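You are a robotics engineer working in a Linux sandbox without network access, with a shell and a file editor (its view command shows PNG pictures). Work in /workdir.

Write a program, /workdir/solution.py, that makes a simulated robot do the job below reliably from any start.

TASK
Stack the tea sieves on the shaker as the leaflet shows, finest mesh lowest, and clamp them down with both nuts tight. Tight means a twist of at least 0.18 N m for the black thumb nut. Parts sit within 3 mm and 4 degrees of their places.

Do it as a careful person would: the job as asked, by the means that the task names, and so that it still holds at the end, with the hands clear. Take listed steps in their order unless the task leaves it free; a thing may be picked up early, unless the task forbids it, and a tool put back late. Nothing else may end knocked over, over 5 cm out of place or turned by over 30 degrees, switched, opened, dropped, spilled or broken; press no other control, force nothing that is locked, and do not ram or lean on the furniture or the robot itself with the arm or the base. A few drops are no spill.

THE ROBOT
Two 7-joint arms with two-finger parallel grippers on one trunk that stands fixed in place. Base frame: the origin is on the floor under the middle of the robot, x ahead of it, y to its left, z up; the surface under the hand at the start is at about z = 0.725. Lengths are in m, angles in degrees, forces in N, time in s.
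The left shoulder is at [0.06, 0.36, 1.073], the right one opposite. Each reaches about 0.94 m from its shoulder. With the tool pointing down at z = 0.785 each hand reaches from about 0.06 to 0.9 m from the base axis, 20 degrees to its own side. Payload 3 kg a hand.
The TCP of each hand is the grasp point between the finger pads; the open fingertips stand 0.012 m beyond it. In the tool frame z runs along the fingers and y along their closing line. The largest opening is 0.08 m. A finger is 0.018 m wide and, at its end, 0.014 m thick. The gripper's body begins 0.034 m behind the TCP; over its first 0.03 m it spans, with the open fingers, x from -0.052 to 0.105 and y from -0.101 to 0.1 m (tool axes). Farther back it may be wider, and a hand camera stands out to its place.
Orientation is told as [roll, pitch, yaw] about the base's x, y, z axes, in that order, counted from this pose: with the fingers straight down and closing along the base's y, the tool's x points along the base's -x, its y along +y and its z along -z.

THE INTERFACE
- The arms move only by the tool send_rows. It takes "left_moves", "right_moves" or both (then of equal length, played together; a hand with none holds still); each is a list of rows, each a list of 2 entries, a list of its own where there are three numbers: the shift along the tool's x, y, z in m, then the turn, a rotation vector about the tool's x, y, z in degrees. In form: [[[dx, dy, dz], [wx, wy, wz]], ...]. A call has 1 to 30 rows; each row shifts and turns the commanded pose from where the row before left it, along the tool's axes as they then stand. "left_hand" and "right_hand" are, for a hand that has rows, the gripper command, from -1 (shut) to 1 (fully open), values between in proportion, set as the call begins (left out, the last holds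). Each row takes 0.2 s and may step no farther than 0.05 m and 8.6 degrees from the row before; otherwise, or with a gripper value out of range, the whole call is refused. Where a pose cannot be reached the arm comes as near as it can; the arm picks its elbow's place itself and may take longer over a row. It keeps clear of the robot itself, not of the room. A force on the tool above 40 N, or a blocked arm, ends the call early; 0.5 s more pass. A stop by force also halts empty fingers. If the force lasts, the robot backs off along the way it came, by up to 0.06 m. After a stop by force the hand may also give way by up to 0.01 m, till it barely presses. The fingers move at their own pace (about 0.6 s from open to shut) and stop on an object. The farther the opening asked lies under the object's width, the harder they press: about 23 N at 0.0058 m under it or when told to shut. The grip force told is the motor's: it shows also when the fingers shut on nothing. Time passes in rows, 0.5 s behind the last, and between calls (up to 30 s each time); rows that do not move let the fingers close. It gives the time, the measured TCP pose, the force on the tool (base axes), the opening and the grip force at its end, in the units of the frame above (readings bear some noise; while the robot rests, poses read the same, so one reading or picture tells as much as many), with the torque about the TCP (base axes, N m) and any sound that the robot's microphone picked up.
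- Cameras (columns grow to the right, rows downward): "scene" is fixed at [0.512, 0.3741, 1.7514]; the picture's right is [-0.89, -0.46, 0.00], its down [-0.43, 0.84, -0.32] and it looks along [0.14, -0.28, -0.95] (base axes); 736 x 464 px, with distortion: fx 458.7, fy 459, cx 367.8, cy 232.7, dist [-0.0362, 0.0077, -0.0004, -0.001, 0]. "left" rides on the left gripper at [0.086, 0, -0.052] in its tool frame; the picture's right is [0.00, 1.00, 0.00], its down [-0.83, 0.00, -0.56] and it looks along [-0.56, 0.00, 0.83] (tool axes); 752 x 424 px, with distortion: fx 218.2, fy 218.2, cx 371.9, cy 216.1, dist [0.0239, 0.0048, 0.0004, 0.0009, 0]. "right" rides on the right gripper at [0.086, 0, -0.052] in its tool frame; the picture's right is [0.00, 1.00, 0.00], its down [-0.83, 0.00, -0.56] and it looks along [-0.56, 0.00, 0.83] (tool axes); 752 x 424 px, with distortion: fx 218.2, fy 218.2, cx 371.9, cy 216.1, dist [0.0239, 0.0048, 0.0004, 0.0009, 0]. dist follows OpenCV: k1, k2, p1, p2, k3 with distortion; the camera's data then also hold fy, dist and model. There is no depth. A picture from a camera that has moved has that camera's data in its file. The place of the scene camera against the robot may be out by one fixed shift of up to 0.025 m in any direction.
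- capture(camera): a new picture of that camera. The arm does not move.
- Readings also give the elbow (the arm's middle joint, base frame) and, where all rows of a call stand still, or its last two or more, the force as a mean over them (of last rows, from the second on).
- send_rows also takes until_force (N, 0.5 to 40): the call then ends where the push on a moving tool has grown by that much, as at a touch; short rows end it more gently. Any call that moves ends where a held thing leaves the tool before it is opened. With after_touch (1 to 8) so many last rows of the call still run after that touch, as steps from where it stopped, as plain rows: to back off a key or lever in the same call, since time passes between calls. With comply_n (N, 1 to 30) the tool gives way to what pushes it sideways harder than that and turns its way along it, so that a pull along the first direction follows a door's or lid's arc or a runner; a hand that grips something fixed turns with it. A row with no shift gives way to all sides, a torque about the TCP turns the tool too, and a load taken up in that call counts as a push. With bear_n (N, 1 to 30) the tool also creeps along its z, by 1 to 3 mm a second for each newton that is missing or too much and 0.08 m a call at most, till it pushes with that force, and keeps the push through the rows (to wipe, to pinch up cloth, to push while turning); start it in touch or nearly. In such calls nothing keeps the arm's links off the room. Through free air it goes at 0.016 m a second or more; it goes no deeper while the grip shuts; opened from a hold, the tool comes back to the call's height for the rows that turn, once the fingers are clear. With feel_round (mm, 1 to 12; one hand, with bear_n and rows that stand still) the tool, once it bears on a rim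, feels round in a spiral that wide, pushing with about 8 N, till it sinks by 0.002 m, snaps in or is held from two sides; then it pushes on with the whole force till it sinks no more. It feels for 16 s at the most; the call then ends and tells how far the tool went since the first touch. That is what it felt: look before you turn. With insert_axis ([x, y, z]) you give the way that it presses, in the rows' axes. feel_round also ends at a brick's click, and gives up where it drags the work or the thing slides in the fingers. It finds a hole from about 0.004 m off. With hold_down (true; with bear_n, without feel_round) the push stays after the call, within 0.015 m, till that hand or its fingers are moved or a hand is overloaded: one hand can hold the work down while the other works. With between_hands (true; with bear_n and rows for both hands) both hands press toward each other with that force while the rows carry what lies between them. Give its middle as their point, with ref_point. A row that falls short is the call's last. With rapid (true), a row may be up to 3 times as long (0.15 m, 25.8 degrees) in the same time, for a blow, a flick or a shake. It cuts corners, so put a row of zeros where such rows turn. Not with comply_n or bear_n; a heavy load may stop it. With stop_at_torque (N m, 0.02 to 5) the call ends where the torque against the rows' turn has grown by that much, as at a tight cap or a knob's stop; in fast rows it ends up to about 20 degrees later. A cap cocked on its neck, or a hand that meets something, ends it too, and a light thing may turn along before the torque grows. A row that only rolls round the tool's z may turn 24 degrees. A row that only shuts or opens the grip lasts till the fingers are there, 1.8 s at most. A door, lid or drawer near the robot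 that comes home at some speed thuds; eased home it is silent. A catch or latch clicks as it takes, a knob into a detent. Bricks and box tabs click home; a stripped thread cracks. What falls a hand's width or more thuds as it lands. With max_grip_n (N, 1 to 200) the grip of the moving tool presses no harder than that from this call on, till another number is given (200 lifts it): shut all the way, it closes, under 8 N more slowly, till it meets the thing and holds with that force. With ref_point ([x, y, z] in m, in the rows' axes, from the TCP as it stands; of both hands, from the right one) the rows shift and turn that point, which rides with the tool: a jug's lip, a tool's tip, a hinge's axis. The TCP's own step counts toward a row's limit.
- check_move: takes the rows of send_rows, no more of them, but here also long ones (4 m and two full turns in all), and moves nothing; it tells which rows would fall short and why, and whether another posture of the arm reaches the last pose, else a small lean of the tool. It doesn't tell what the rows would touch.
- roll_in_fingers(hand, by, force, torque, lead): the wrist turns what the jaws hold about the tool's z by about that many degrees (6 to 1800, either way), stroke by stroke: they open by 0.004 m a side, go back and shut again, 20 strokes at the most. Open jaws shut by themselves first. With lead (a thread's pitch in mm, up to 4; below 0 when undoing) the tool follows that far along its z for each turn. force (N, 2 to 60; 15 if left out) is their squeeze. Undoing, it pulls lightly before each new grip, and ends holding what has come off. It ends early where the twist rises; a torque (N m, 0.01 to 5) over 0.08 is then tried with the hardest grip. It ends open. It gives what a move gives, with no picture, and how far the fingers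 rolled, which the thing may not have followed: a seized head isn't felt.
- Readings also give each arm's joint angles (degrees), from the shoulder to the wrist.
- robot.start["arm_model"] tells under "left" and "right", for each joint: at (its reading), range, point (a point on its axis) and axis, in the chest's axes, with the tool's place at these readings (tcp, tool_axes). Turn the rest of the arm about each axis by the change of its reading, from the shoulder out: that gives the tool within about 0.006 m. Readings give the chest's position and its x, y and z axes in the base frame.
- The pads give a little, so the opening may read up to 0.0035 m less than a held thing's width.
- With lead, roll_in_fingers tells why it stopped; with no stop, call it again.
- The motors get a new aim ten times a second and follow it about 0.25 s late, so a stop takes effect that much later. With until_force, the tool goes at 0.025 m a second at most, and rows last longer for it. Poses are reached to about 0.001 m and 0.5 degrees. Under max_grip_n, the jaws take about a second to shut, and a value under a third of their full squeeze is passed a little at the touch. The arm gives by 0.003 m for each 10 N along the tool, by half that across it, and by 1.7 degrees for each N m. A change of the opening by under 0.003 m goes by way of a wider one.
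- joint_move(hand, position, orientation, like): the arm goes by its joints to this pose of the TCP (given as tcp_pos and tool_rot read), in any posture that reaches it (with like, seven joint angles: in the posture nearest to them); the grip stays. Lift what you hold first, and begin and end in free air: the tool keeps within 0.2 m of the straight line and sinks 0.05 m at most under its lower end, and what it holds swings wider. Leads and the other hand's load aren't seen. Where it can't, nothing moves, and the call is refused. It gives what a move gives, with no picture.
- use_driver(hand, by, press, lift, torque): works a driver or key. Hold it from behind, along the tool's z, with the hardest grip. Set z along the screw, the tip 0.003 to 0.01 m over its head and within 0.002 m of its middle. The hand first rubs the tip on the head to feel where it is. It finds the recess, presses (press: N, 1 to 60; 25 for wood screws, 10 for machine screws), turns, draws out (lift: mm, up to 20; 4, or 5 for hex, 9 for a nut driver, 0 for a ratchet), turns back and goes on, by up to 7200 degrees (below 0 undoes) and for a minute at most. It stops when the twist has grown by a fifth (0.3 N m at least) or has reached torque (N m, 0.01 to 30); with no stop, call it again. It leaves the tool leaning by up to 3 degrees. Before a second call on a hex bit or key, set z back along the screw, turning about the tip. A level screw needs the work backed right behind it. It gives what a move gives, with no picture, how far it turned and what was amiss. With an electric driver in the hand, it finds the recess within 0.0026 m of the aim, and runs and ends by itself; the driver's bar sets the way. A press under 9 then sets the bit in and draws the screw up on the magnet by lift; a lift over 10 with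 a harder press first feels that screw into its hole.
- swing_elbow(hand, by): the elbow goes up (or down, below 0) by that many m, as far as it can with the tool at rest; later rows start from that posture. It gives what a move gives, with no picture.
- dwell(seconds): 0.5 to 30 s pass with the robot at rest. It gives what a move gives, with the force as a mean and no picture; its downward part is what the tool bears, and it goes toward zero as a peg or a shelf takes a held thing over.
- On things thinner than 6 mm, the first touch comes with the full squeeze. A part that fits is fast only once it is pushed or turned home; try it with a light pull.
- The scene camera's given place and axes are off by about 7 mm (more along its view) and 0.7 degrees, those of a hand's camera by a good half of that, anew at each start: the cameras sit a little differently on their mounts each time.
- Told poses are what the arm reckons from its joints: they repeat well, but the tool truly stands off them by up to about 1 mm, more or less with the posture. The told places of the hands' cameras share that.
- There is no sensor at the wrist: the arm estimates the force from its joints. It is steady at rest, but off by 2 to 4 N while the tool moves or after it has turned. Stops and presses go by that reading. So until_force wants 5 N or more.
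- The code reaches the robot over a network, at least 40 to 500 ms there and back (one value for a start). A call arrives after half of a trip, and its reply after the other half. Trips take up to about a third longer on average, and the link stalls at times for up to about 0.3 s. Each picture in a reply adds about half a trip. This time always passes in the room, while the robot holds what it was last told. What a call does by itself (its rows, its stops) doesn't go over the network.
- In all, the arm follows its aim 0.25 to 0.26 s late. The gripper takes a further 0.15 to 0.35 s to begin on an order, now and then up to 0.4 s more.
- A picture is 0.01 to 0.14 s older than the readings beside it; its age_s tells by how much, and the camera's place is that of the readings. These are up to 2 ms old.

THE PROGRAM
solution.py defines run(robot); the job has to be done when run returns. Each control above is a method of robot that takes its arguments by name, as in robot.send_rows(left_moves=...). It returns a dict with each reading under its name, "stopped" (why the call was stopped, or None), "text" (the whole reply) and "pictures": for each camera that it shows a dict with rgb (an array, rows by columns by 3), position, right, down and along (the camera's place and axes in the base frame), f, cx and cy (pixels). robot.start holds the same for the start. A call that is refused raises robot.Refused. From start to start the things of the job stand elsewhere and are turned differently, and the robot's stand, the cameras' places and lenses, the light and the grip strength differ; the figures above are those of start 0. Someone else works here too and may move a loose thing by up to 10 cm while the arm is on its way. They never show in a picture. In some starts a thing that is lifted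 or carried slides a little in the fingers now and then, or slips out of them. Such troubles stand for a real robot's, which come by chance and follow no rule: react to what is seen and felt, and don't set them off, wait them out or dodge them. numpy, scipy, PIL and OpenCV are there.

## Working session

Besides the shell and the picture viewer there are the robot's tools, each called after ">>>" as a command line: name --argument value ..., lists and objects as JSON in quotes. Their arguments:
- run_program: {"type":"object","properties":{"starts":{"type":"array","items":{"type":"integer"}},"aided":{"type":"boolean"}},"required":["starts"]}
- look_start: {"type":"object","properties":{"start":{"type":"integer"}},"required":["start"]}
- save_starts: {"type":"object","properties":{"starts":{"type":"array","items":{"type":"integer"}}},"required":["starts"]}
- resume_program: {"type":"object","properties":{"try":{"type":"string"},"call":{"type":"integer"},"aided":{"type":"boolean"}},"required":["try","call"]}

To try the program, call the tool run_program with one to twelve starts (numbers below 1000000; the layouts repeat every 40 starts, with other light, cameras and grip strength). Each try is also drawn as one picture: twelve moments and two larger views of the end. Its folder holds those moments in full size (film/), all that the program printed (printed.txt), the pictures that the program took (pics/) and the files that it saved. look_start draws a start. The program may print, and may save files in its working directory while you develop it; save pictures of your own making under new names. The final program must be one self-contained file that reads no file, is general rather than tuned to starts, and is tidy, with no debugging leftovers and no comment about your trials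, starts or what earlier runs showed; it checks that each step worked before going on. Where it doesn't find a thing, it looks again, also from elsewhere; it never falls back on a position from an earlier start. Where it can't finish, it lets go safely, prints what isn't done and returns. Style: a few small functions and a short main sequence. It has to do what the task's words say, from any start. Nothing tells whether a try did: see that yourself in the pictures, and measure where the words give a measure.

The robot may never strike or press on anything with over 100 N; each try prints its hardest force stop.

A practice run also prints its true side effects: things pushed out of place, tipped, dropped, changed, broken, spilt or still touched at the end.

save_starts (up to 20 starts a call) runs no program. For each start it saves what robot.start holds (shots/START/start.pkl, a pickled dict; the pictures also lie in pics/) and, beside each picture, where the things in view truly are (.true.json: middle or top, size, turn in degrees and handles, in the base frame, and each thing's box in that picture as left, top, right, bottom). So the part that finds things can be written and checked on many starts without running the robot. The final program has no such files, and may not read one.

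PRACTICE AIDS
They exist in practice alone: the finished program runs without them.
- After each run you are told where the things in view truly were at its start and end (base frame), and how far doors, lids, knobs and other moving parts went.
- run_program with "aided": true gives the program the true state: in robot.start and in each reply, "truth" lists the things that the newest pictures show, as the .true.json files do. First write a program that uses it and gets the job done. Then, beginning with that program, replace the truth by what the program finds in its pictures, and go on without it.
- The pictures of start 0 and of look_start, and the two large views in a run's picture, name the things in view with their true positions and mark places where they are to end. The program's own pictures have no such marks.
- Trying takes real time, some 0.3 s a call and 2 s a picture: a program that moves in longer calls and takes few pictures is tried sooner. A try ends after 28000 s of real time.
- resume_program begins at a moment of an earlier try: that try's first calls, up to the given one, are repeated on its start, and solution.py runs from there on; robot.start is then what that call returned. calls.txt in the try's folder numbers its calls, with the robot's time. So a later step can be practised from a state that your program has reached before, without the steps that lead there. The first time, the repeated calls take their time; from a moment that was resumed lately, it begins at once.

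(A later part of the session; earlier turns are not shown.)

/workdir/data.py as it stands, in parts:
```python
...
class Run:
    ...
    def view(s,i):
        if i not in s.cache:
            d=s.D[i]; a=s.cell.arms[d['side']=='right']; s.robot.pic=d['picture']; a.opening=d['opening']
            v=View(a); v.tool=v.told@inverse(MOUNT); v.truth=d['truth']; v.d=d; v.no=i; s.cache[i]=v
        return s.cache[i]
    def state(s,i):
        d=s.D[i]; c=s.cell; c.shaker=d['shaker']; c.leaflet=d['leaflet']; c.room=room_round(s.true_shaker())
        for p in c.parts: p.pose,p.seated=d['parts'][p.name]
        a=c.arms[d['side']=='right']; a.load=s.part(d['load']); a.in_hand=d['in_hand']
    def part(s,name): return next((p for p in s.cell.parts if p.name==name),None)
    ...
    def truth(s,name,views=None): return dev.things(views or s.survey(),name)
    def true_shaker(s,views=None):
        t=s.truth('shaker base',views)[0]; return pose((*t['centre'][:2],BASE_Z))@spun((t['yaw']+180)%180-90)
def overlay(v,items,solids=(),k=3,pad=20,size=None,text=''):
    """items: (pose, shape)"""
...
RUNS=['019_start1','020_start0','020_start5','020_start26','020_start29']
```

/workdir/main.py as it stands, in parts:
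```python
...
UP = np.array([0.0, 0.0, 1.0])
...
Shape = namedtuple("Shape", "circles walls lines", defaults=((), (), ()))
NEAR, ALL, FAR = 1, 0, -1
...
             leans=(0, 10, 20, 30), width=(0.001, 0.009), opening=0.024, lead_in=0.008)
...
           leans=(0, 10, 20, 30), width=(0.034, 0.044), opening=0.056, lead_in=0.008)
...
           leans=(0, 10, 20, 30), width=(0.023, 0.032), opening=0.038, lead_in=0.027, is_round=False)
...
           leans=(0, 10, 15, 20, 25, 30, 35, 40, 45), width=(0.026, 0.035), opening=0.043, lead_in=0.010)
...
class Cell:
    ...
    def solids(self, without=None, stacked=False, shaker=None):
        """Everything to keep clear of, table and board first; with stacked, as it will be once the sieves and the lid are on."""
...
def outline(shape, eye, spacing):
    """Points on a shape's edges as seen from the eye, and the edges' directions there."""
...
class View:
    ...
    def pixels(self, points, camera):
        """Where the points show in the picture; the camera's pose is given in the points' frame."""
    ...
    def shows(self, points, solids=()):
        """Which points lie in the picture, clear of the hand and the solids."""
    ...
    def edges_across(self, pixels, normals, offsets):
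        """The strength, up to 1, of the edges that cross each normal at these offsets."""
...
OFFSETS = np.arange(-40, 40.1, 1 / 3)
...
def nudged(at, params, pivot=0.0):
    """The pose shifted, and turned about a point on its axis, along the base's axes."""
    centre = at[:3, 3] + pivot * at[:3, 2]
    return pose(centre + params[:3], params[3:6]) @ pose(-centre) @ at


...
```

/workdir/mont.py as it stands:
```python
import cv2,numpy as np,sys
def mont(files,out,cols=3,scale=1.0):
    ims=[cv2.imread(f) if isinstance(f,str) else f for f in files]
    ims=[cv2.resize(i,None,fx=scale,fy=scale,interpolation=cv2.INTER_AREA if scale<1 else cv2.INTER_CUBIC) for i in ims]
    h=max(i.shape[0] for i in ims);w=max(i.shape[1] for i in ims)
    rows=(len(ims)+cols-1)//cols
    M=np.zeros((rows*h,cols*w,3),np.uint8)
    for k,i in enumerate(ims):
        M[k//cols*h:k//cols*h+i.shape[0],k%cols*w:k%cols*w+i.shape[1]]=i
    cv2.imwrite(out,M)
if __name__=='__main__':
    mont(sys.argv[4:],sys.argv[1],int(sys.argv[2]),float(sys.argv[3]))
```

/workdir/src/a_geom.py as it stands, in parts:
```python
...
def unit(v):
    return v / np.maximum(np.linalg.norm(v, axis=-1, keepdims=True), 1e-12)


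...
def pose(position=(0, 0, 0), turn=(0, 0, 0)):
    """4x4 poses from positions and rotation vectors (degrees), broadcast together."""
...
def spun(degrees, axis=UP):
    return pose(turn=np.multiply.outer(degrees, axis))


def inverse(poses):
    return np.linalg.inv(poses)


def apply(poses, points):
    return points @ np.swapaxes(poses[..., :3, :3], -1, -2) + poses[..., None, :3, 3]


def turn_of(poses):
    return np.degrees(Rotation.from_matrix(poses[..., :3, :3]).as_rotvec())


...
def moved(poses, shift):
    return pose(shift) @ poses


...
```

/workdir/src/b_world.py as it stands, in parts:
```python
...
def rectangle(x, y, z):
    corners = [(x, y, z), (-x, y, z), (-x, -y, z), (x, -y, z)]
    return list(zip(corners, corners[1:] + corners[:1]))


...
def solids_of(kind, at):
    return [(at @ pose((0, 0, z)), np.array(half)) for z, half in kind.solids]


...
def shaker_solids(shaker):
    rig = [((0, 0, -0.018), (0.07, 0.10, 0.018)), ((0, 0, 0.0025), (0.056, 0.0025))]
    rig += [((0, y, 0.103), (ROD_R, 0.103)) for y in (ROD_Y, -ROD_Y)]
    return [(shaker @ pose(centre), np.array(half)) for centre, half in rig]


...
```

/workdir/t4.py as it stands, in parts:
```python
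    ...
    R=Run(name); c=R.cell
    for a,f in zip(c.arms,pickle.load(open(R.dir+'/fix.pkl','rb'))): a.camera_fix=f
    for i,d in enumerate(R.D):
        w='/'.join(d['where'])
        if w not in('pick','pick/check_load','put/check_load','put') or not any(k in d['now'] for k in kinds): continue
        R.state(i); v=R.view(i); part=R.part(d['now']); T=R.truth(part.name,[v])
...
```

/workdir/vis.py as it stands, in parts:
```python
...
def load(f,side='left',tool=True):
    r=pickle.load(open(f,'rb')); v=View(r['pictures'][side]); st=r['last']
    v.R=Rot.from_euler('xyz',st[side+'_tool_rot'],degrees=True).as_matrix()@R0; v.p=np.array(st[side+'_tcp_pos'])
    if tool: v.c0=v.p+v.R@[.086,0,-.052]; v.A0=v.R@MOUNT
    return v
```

View /workdir/v/a.png

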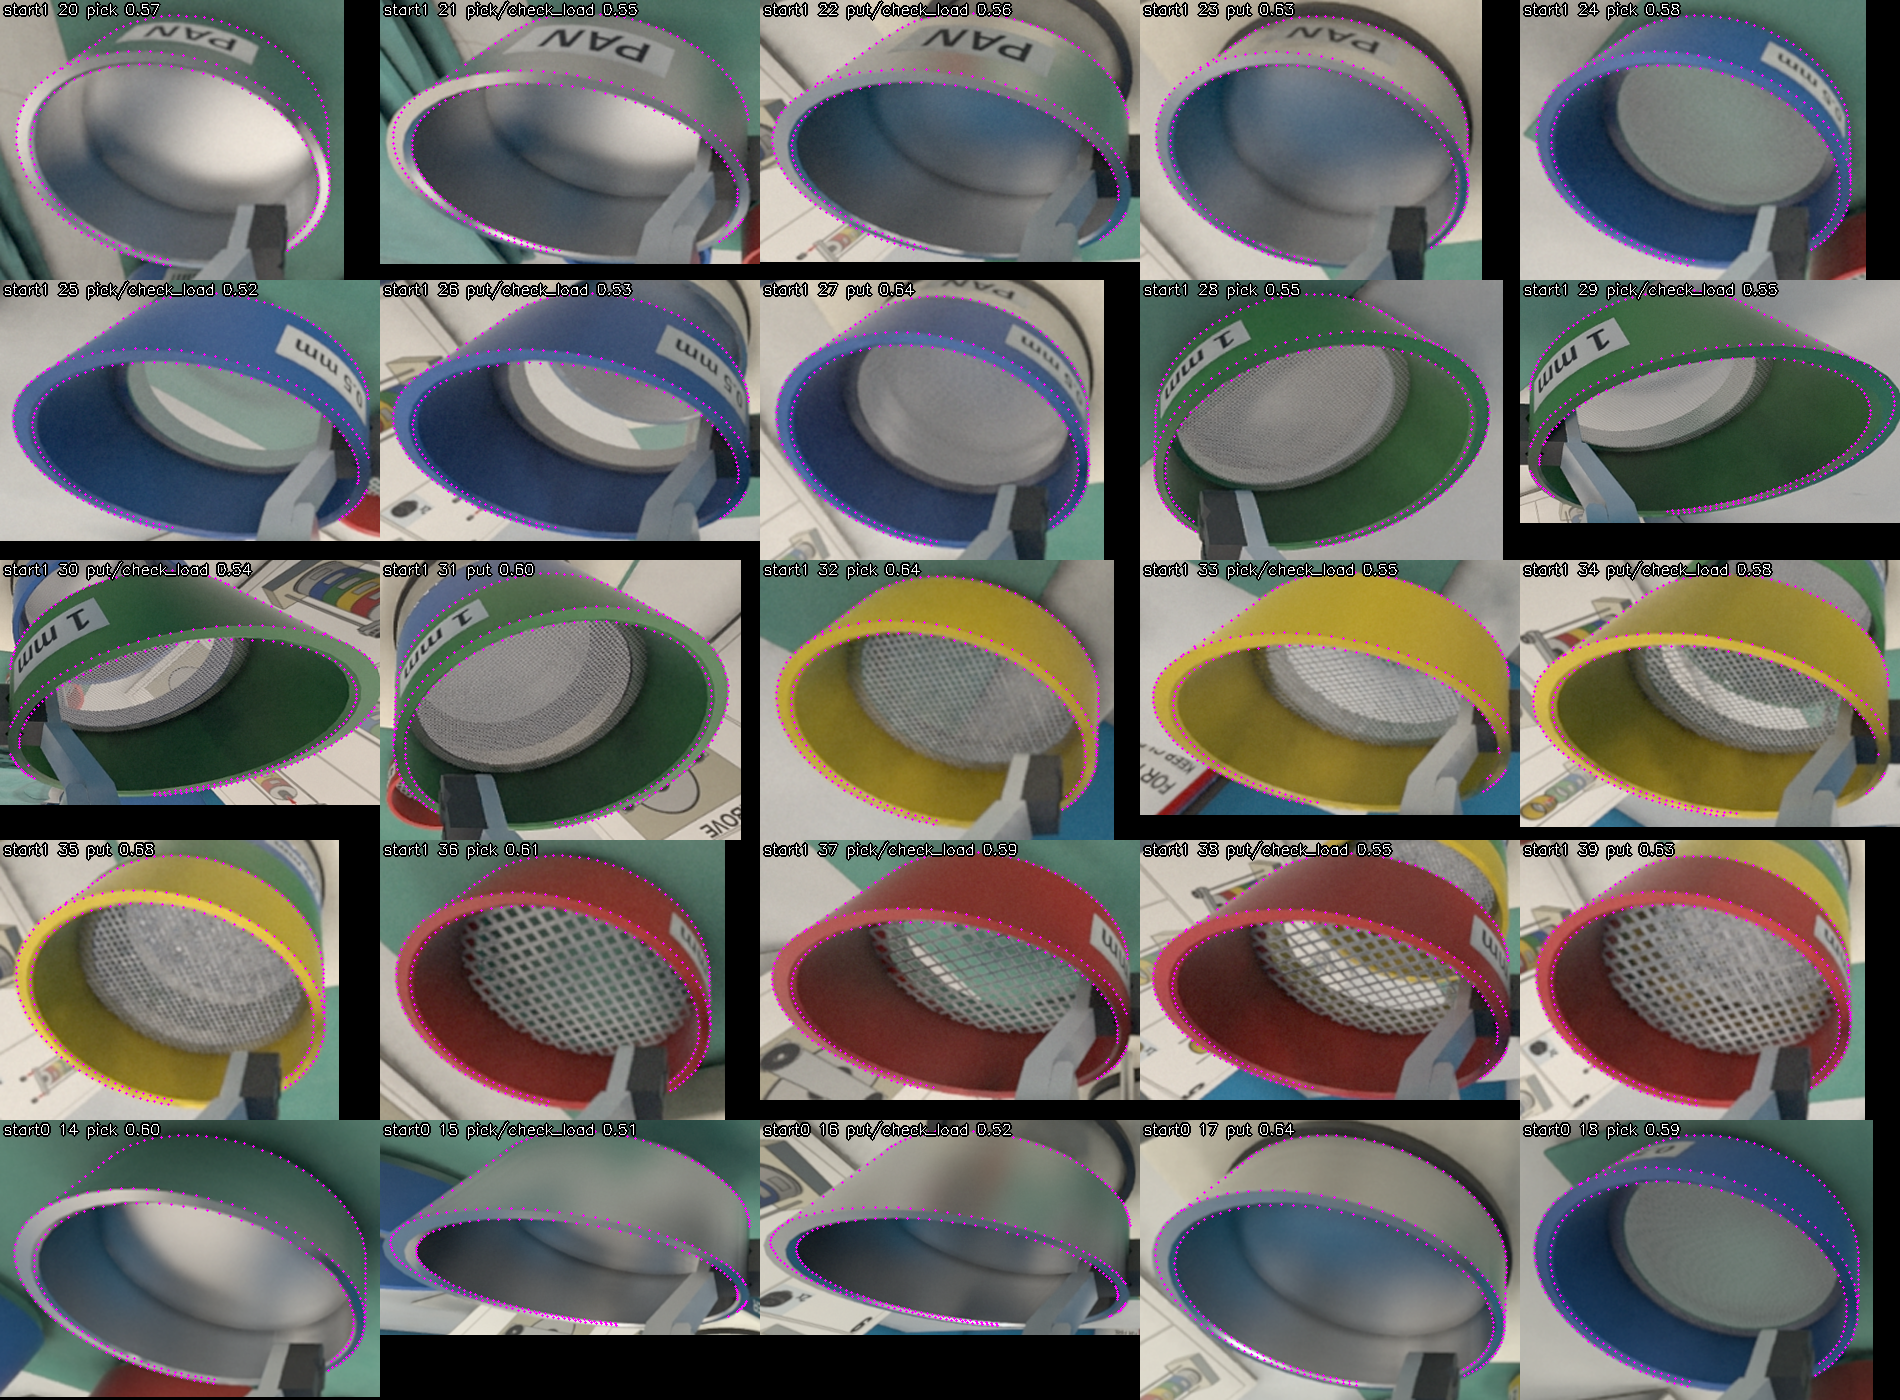

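```bash
cd /workdir; cat > bundle.py <<'EOF'
from data import *
import sys
def shaker_s(p):
    ro,ri,h,z0,bx,by,bz,rr,rz,rt,ry=p
    return Shape([(0,0,h,ro,FAR),(0,0,z0,ro,NEAR),(0,0,h,ri,NEAR),(0,0,z0,ri,FAR)]+[(0,y,rz,rt,ALL) for y in (ry,-ry)],[(0,y,.01,.2,rr) for y in (ry,-ry)],rectangle(bx,by,bz))
def sieve_s(p):
    ro,ri,zt,zi,zb,rb=p
    return Shape([(0,0,zt,ro,ALL),(0,0,zi,ri,ALL),(0,0,zb,rb,NEAR)],[(0,0,.009,.037,rb)])
def lid_s(p):
    r,z,rn,zn,rk,zk,zf=p
    return Shape([(0,0,z,r,FAR),(0,0,zn,rn,NEAR),(0,0,zk,rk,ALL),(0,0,zf,rk,NEAR)],[(0,0,.013,.028,rk)])
def bar_s(p):
    l,w,zt,zb,r,x0=p
    return Shape([(x,0,zt,r,ALL) for x in (x0,-x0)],(),rectangle(l,w,zt)+rectangle(l,w,zb)+[(a,a[:2]+(zt,)) for a,_ in rectangle(l,w,zb)])
def nut_s(p):
    r,zt,rb,zb,rh,zh=p
    return Shape([(0,0,zt,r,ALL),(0,0,zb,rb,NEAR),(0,0,zh,rh,ALL)],[(0,0,.005,.015,rb)])
M={'shaker':[shaker_s,[.056,.0494,.005,0,.07,.1,0,.004,.206,.004,.076],None],'sieve':[sieve_s,[.0535,.049,.038,.038,.008,.0535],SIEVE],
   'lid':[lid_s,[.053,.01,.053,.008,.02,.029,.011],LID],'bar':[bar_s,[.092,.014,.01,0,.005,.076],BAR],'nut':[nut_s,[.016,.016,.016,.004,.004,.016],NUT]}
off={};n=0
for k in M: off[k]=n; M[k][1]=np.array(M[k][1],float); n+=len(M[k][1])
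NS=n; obs=[]; arms=[]
for name in sys.argv[1:] or RUNS:
    R=Run(name); c=R.cell
    for a,f in zip(c.arms,pickle.load(open(R.dir+'/fix.pkl','rb'))): a.camera_fix=f; a.off=n; n+=6; arms.append((R,a))
    for i,d in enumerate(R.D):
        w='/'.join(d['where']); v=R.view(i)
        if w.startswith('survey'):
            obs.append(dict(k='shaker',v=v,P0=R.true_shaker(),sol=[],sp=np.array([.0006,.0006,.0006,.1,.1,.1]),h=0))
        if w not in('pick','pick/check_load','put/check_load','put'): continue
        R.state(i); part=R.part(d['now']); T=R.truth(part.name,[v])
        if not T: continue
        g0=v.tool@d['in_hand'] if d['load'] else part.pose; h=T[0]['size'][2]/2
        T=min(T,key=lambda t:np.linalg.norm(t['centre']-g0[:3,3]))
        if np.linalg.norm(T['centre']-g0[:3,3])>.03: continue
        g=moved(g0,T['centre']-g0[:3,3]-h*g0[:3,2]); flat=T['tilt']==0
        if flat: g=pose(T['centre']-h*UP)@spun(np.degrees(np.arctan2(g[1,0],g[0,0])))
        k=[k for k in M if M[k][2] is part.kind][0]; tl=.3 if flat else 2
        obs.append(dict(k=k,v=v,P0=g,sol=c.solids(part)[2:],sp=np.array([.0007,.0007,.0007,tl,tl,.5]),h=h))
for o in obs: o['off']=n; n+=6; o['x']=np.zeros(6)
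print(len(obs),n)
for it,blur in enumerate([2,2,1.6,1.3,1,1,.8,.8,.7,.7]):
    H=np.zeros((n,n)); b=np.zeros(n); sups={}
    for o in obs:
        v=o['v']; f,p,kind=M[o['k']]; at=nudged(o['P0'],o['x'],o['h']); cam=inverse(at)@v.camera; eye=cam[:3,3]; sp=np.linalg.norm(eye)/50
        P,W=outline(f(p),eye,sp); keep=v.shows(apply(at,P),o['sol']+(solids_of(kind,at) if kind else shaker_solids(at)))
        q=v.pixels(P[keep],cam); N=unit(v.pixels(P[keep]+1e-4*W[keep],cam)-q)[:,::-1]*(1,-1); J=[]; idx=[]
        for j in range(len(p)):
            P2=outline(f(p+1e-7*np.eye(len(p))[j]),eye,sp)[0]
            J.append(((v.pixels(P2[keep],cam)-q)*N).sum(1)/1e-7 if len(P2)==len(P) else 0*q[:,0]); idx.append(off[o['k']]+j)
        for j in range(6):
            e=np.eye(6)[j]*(1e-6 if j<3 else 1e-3)
            J.append(((v.pixels(P[keep],cam@pose(e[:3],e[3:]))-q)*N).sum(1)/e[j]); idx.append(v.arm.off+j)
            J.append(((v.pixels(P[keep],inverse(nudged(o['P0'],o['x']+e,o['h']))@v.camera)-q)*N).sum(1)/e[j]); idx.append(o['off']+j)
        J=np.array(J).T; S=OFFSETS[np.abs(OFFSETS)<8]; pr=v.edges_across(q,N,S); w=pr*np.exp(-.5*(S/blur)**2); F=w.sum(1); r=w@S/(F+1e-9)
        A=J.T*np.minimum(F,1)*min(1,60/len(J))/.25; H[np.ix_(idx,idx)]+=A@J; b[idx]+=A@r
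        s=slice(o['off'],o['off']+6); H[s,s]+=np.diag(o['sp']**-2); b[s]-=o['x']/o['sp']**2
        sups.setdefault(o['k'],[]).append((pr*np.exp(-.5*S**2)).max(1).mean())
    H[:NS,:NS]+=np.eye(NS)/.002**2
    for R,a in arms: H[a.off:a.off+6,a.off:a.off+6]+=np.diag(np.array([.01]*3+[1]*3)**-2.)
    x=np.linalg.solve(H,b)
    for k in M: M[k][1]+=x[off[k]:off[k]+len(M[k][1])]
    for R,a in arms: a.camera_fix=a.camera_fix@pose(x[a.off:a.off+3],x[a.off+3:a.off+6])
    for o in obs: o['x']+=x[o['off']:o['off']+6]
    print({k:np.mean(s).round(3) for k,s in sups.items()})
for k in M: print(k,(M[k][1]*1e3).round(2), 'mean pose off',(np.mean([o['x'][:3] for o in obs if o['k']==k],0)*1e3).round(2),(np.std([o['x'][:3] for o in obs if o['k']==k],0)*1e3).round(2))
for R,a in arms:
    f0=pickle.load(open(R.dir+'/fix.pkl','rb'))[a.side=='right']; D=inverse(f0)@a.camera_fix
    print(R.name,a.side,(a.camera_fix[:3,3]*1e3).round(2),turn_of(a.camera_fix).round(2),'change',(D[:3,3]*1e3).round(2),turn_of(D).round(2))
    pickle.dump([a.camera_fix for a in R.cell.arms],open(R.dir+'/fix_best.pkl','wb'))
ims=[]
for k in M:
    O=[o for o in obs if o['k']==k]
    for o in O[1::max(1,len(O)//5)][:5]:
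        at=nudged(o['P0'],o['x'],o['h']); kind=M[k][2]
        ims.append(overlay(o['v'],[(at,M[k][0](M[k][1]))],o['sol']+(solids_of(kind,at) if kind else shaker_solids(at)),size=(390,330),pad=8))
mont(ims,'v/a.png',5)
EOF
python3 bundle.py
```

```text
bash:  3591 Killed                     python3 bundle.py
```

View /workdir/v/a.png

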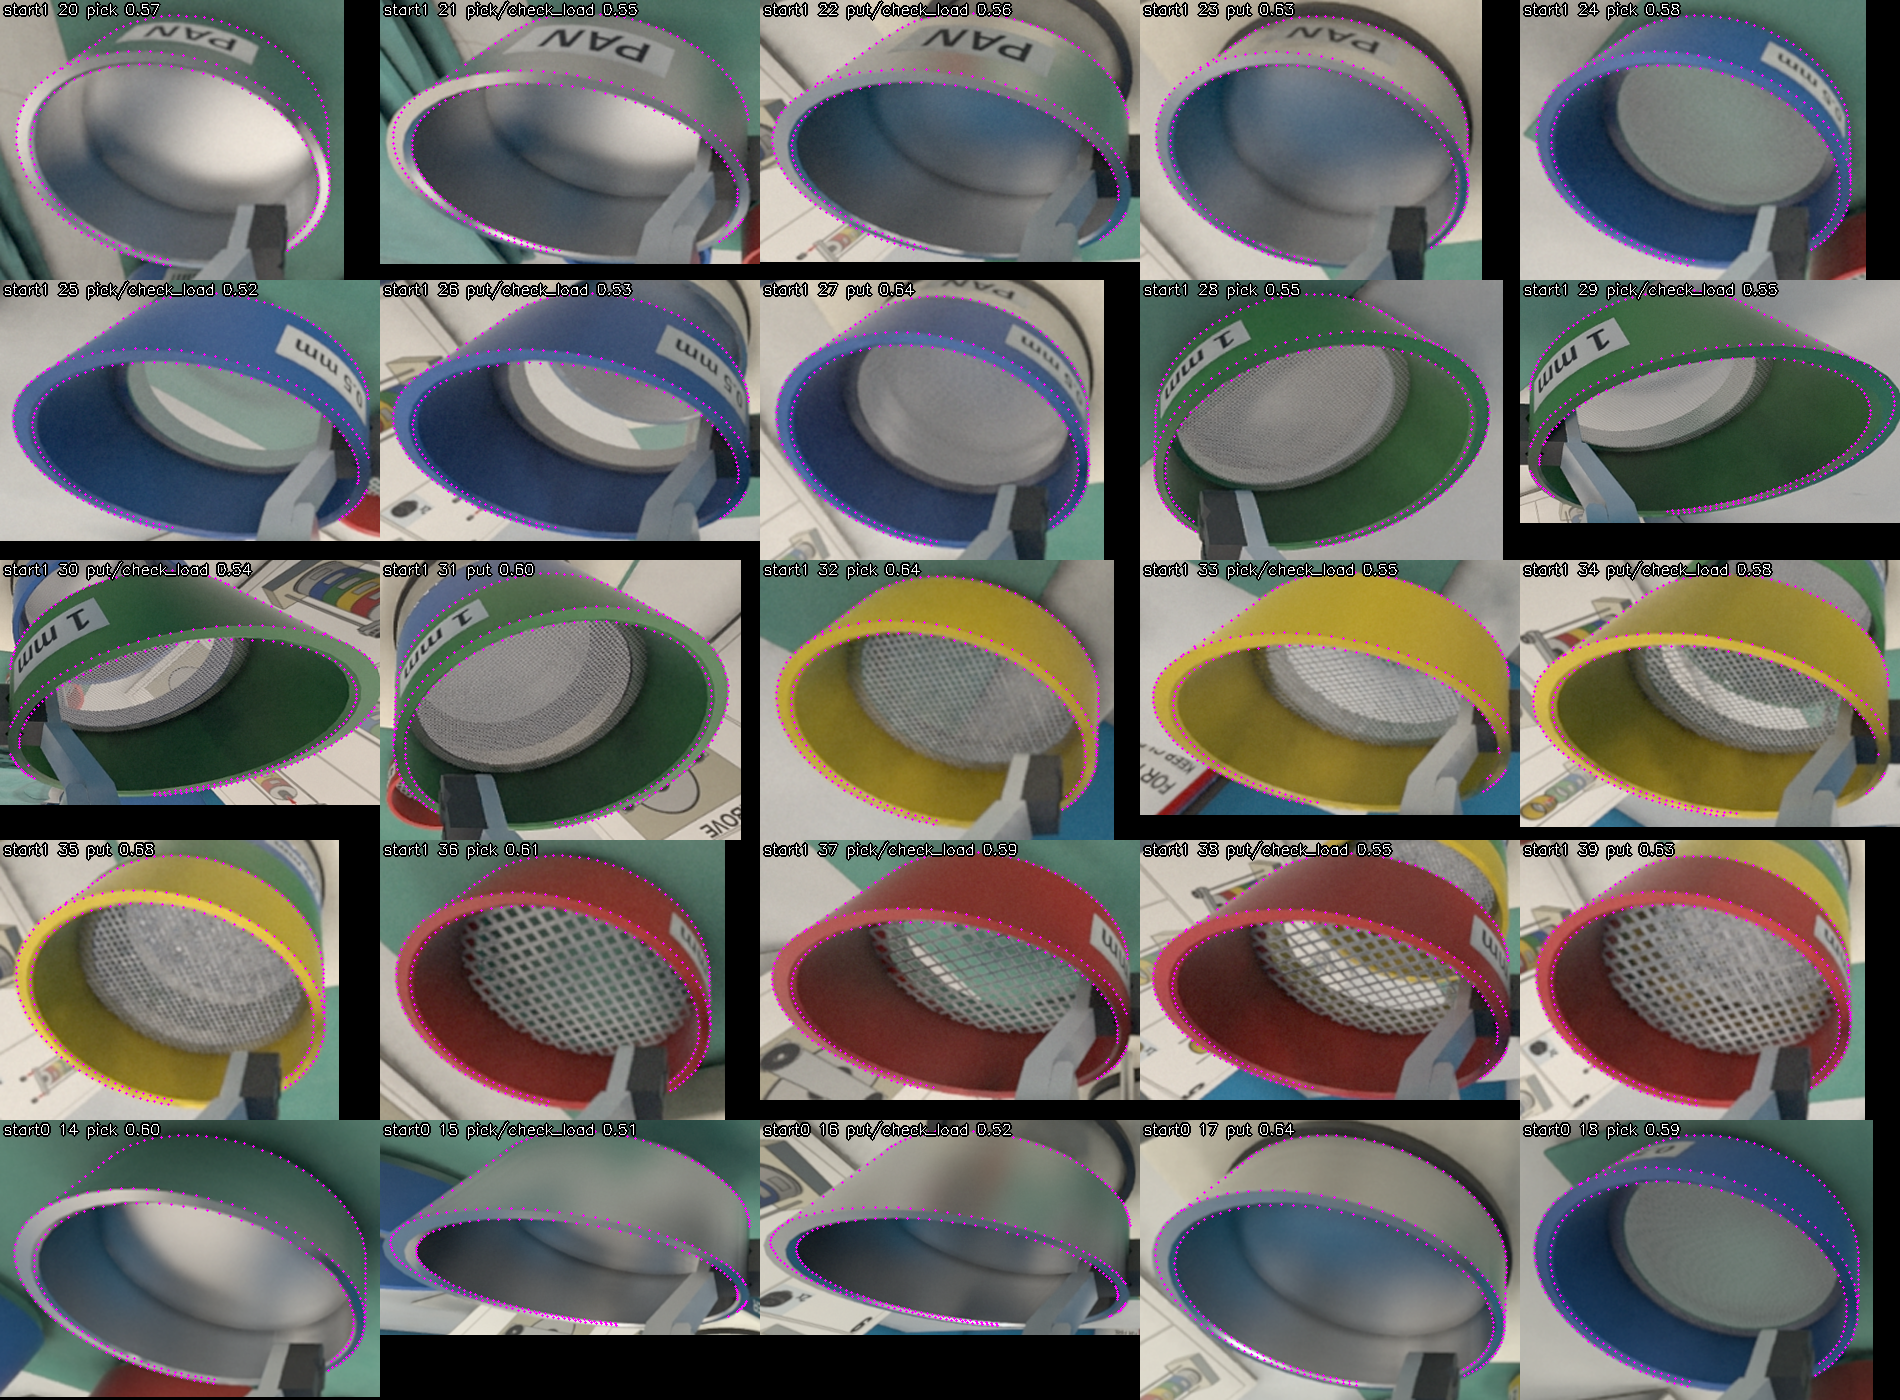

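```bash
cd /workdir; ls; wc -l src/*.py; cat src/a_geom.py src/b_world.py
```

```text
__pycache__
base.py
build.sh
bundle.py
cal1.py
corr6.npy
data.py
dev.py
kin.py
lf.py
main.py
meas.py
meas2.py
mont.py
pics
runs
shots
show.py
sim.py
solution.py
src
start0
t1.py
t2.py
t3.py
t4.py
tr.py
v
vis.py
   72 src/a_geom.py
  117 src/b_world.py
  127 src/c_arm.py
  204 src/d_plan.py
  173 src/e_view.py
  104 src/f_see.py
  326 src/g_act.py
 1123 total
"""Stacks the tea sieves on the shaker and clamps them down with the bar and both thumb nuts."""
from collections import namedtuple
from contextlib import suppress
from dataclasses import dataclass, field

import cv2
import numpy as np
from scipy.ndimage import maximum_filter
from scipy.spatial.transform import Rotation

# ---------------------------------------------------------------- the kit (m)

TABLE_Z, BOARD_Z, BASE_Z, ROD_TOP = 0.725, 0.733, 0.769, 0.975
ROD_Y, ROD_R = 0.076, 0.004
BOARD_CENTRE, BOARD_HALF = np.array([-0.05, 0.0]), np.array([0.15, 0.368])
SIEVE_STEP, PITCH, THREAD_RUN = 0.030, 0.00125, 0.0078
UP = np.array([0.0, 0.0, 1.0])


class Trouble(Exception):
    """A step did not work out."""


# ---------------------------------------------------------------- poses

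def unit(v):
    return v / np.maximum(np.linalg.norm(v, axis=-1, keepdims=True), 1e-12)


def dot(a, b):
    return (a * b).sum(-1, keepdims=True)


def pose(position=(0, 0, 0), turn=(0, 0, 0)):
    """4x4 poses from positions and rotation vectors (degrees), broadcast together."""
    position, turn = np.broadcast_arrays(np.asarray(position, float), np.asarray(turn, float))
    out = np.zeros(position.shape[:-1] + (4, 4))
    out[..., :3, :3] = Rotation.from_rotvec(np.radians(turn.reshape(-1, 3))).as_matrix().reshape(out.shape[:-2] + (3, 3))
    out[..., :3, 3], out[..., 3, 3] = position, 1
    return out


def spun(degrees, axis=UP):
    return pose(turn=np.multiply.outer(degrees, axis))


def inverse(poses):
    return np.linalg.inv(poses)


def apply(poses, points):
    return points @ np.swapaxes(poses[..., :3, :3], -1, -2) + poses[..., None, :3, 3]


def turn_of(poses):
    return np.degrees(Rotation.from_matrix(poses[..., :3, :3]).as_rotvec())


def tilt_of(poses):
    return np.degrees(np.arccos(np.clip(poses[..., 2, 2], -1, 1)))


def moved(poses, shift):
    return pose(shift) @ poses


def swing(a, b):
    """The shortest rotation vector that turns direction a into direction b."""
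    return unit(np.cross(a, b)) * np.degrees(np.arccos(np.clip(a @ b, -1, 1)))


DOWN = spun(180, (0, 1, 0))


# ---------------------------------------------------------------- the parts and the room

# The edges that a thing shows. Circles are (x, y, z, radius, side), walls (x, y, foot, top, radius), lines their two ends.
Shape = namedtuple("Shape", "circles walls lines", defaults=((), (), ()))
NEAR, ALL, FAR = 1, 0, -1


def rectangle(x, y, z):
    corners = [(x, y, z), (-x, y, z), (-x, -y, z), (x, -y, z)]
    return list(zip(corners, corners[1:] + corners[:1]))


SHAKER_SHAPE = Shape([(0, 0, 0.005, 0.056, FAR), (0, 0, 0, 0.056, NEAR), (0, 0, 0.005, 0.0494, NEAR), (0, 0, 0, 0.0494, FAR)]
                     + [(0, y, ROD_TOP - BASE_Z, ROD_R, ALL) for y in (ROD_Y, -ROD_Y)],
                     [(0, y, 0.01, ROD_TOP - BASE_Z, ROD_R) for y in (ROD_Y, -ROD_Y)], rectangle(0.07, 0.10, 0))
LEAFLET_SHAPE = Shape(lines=[(a[::-1], b[::-1]) for a, b in rectangle(0.16, 0.21, -0.003)])
SIEVE_SHAPE = Shape([(0, 0, 0.038, 0.053, ALL), (0, 0, 0.038, 0.049, ALL), (0, 0, 0.008, 0.053, NEAR)], [(0, 0, 0.008, 0.038, 0.053)])
LID_SHAPE = Shape([(0, 0, 0.010, 0.053, FAR), (0, 0, 0.008, 0.053, NEAR), (0, 0, 0.029, 0.02, ALL), (0, 0, 0.011, 0.02, NEAR)],
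                  [(0, 0, 0.011, 0.029, 0.02)])
BAR_SHAPE = Shape([(x, 0, 0.01, 0.005, ALL) for x in (ROD_Y, -ROD_Y)], (), rectangle(0.092, 0.014, 0.01) + rectangle(0.092, 0.014, 0)
                  + [(a, a[:2] + (0.01,)) for a, _ in rectangle(0.092, 0.014, 0)])
NUT_SHAPE = Shape([(0, 0, 0.016, 0.016, ALL), (0, 0, 0.004, 0.016, NEAR), (0, 0, 0.016, 0.004, ALL)], [(0, 0, 0.004, 0.016, 0.016)])


@dataclass(frozen=True)
class Kind:
    """A sort of part. Its frame lies at the middle of its foot; solids are (centre, half sizes or radius and half height)."""
    shape: Shape
    solids: tuple
    holds: tuple
    leans: tuple
    width: tuple
    opening: float
    lead_in: float
    is_round: bool = True


SIEVE = Kind(SIEVE_SHAPE, solids=((0.019, (0.053, 0.019)),), holds=((0, 0.051, 0.024), (0, -0.051, 0.024)),
             leans=(0, 10, 20, 30), width=(0.001, 0.009), opening=0.024, lead_in=0.008)
LID = Kind(LID_SHAPE, solids=((0.0055, (0.053, 0.0055)), (0.02, (0.02, 0.009))), holds=((0, 0, 0.020),),
           leans=(0, 10, 20, 30), width=(0.034, 0.044), opening=0.056, lead_in=0.008)
BAR = Kind(BAR_SHAPE, solids=((0.005, (0.092, 0.014, 0.005)),), holds=((0, 0, 0.009), (0.025, 0, 0.009), (-0.025, 0, 0.009)),
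           leans=(0, 10, 20, 30), width=(0.023, 0.032), opening=0.038, lead_in=0.027, is_round=False)
NUT = Kind(NUT_SHAPE, solids=((0.008, (0.016, 0.008)),), holds=((0, 0, 0.012),),
           leans=(0, 10, 15, 20, 25, 30, 35, 40, 45), width=(0.026, 0.035), opening=0.043, lead_in=0.010)


@dataclass(eq=False)
class Part:
    """A part, its seat in the shaker's frame, and where it was last seen."""
    name: str
    kind: Kind
    seat: np.ndarray
    hue: float = None
    pose: np.ndarray = None
    seated: bool = False
    turned: float = 0.0
    tight: bool = False

    @property
    def place(self):
        """The seat, less the way that a nut has gone down its thread."""
        return moved(self.seat, -UP * min(self.turned * PITCH / 360, THREAD_RUN))


def kit():
    """The parts in the leaflet's order: the pan, then the sieves from the finest mesh up, the lid, the bar and the nuts."""
    names = (("pan", None), ("blue sieve", 225), ("green sieve", 115), ("yellow sieve", 48), ("red sieve", 2))
    parts = [Part(name, SIEVE, pose((0, 0, i * SIEVE_STEP)), hue) for i, (name, hue) in enumerate(names)]
    parts.append(Part("lid", LID, pose((0, 0, 0.150))))
    parts.append(Part("clamp bar", BAR, pose((0, 0, 0.179), (0, 0, 90))))
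    return parts + [Part(f"{side} nut", NUT, pose((0, y, 0.196))) for side, y in (("left", ROD_Y), ("right", -ROD_Y))]


def solids_of(kind, at):
    return [(at @ pose((0, 0, z)), np.array(half)) for z, half in kind.solids]


def room_round(shaker):
    """The table and the board, then what stands round them, as boxes."""
    boxes = [((0, 0, TABLE_Z - 0.5), (2, 2, 0.5)), ((*BOARD_CENTRE, TABLE_Z), (*BOARD_HALF, BOARD_Z - TABLE_Z)),
             ((-0.03, -0.56, TABLE_Z), (0.19, 0.145, 0.04)), ((0.35, -0.58, TABLE_Z), (0.18, 0.16, 0.18)),
             ((0.1, 0.84, 1), (0.3, 0.2, 1))]
    return [(pose(shaker[:3, 3] * (1, 1, 0) + centre), np.array(half)) for centre, half in boxes]


def shaker_solids(shaker):
    rig = [((0, 0, -0.018), (0.07, 0.10, 0.018)), ((0, 0, 0.0025), (0.056, 0.0025))]
    rig += [((0, y, 0.103), (ROD_R, 0.103)) for y in (ROD_Y, -ROD_Y)]
    return [(shaker @ pose(centre), np.array(half)) for centre, half in rig]


def distance(solids, points):
    """The signed distance from each point to the nearest solid."""
    best = np.full(points.shape[:-1], np.inf, np.float32)
    points = points.astype(np.float32)
    for at, half in solids:
        x, y, z = np.moveaxis((points - at[:3, 3].astype(np.float32)) @ at[:3, :3].astype(np.float32), -1, 0)
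        over = [np.abs(c) - np.float32(h) for c, h in zip((x, y, z) if len(half) == 3 else (np.hypot(x, y), z), half)]
        outside = np.sqrt(sum(np.maximum(o, 0) ** 2 for o in over))
        best = np.minimum(best, outside + np.minimum(np.maximum.reduce(over), 0))
    return best


def balls_of(kind):
    """Balls (x, y, z, radius) that fill the rim of a part."""
    z, half = kind.solids[0]
    if len(half) == 3:
        return np.array([(x, y, z, z) for x in np.linspace(-0.087, 0.087, 19) for y in (-0.009, 0.009)])
    angles = np.arange(0, 2 * np.pi, half[1] / half[0] * 0.7)
    return np.array([((half[0] - z) * np.cos(a), (half[0] - z) * np.sin(a), z, z) for a in angles])


def gaps(solids, poses, balls):
    return (distance(solids, apply(poses, balls[:, :3])) - balls[:, 3]).min(-1)
```

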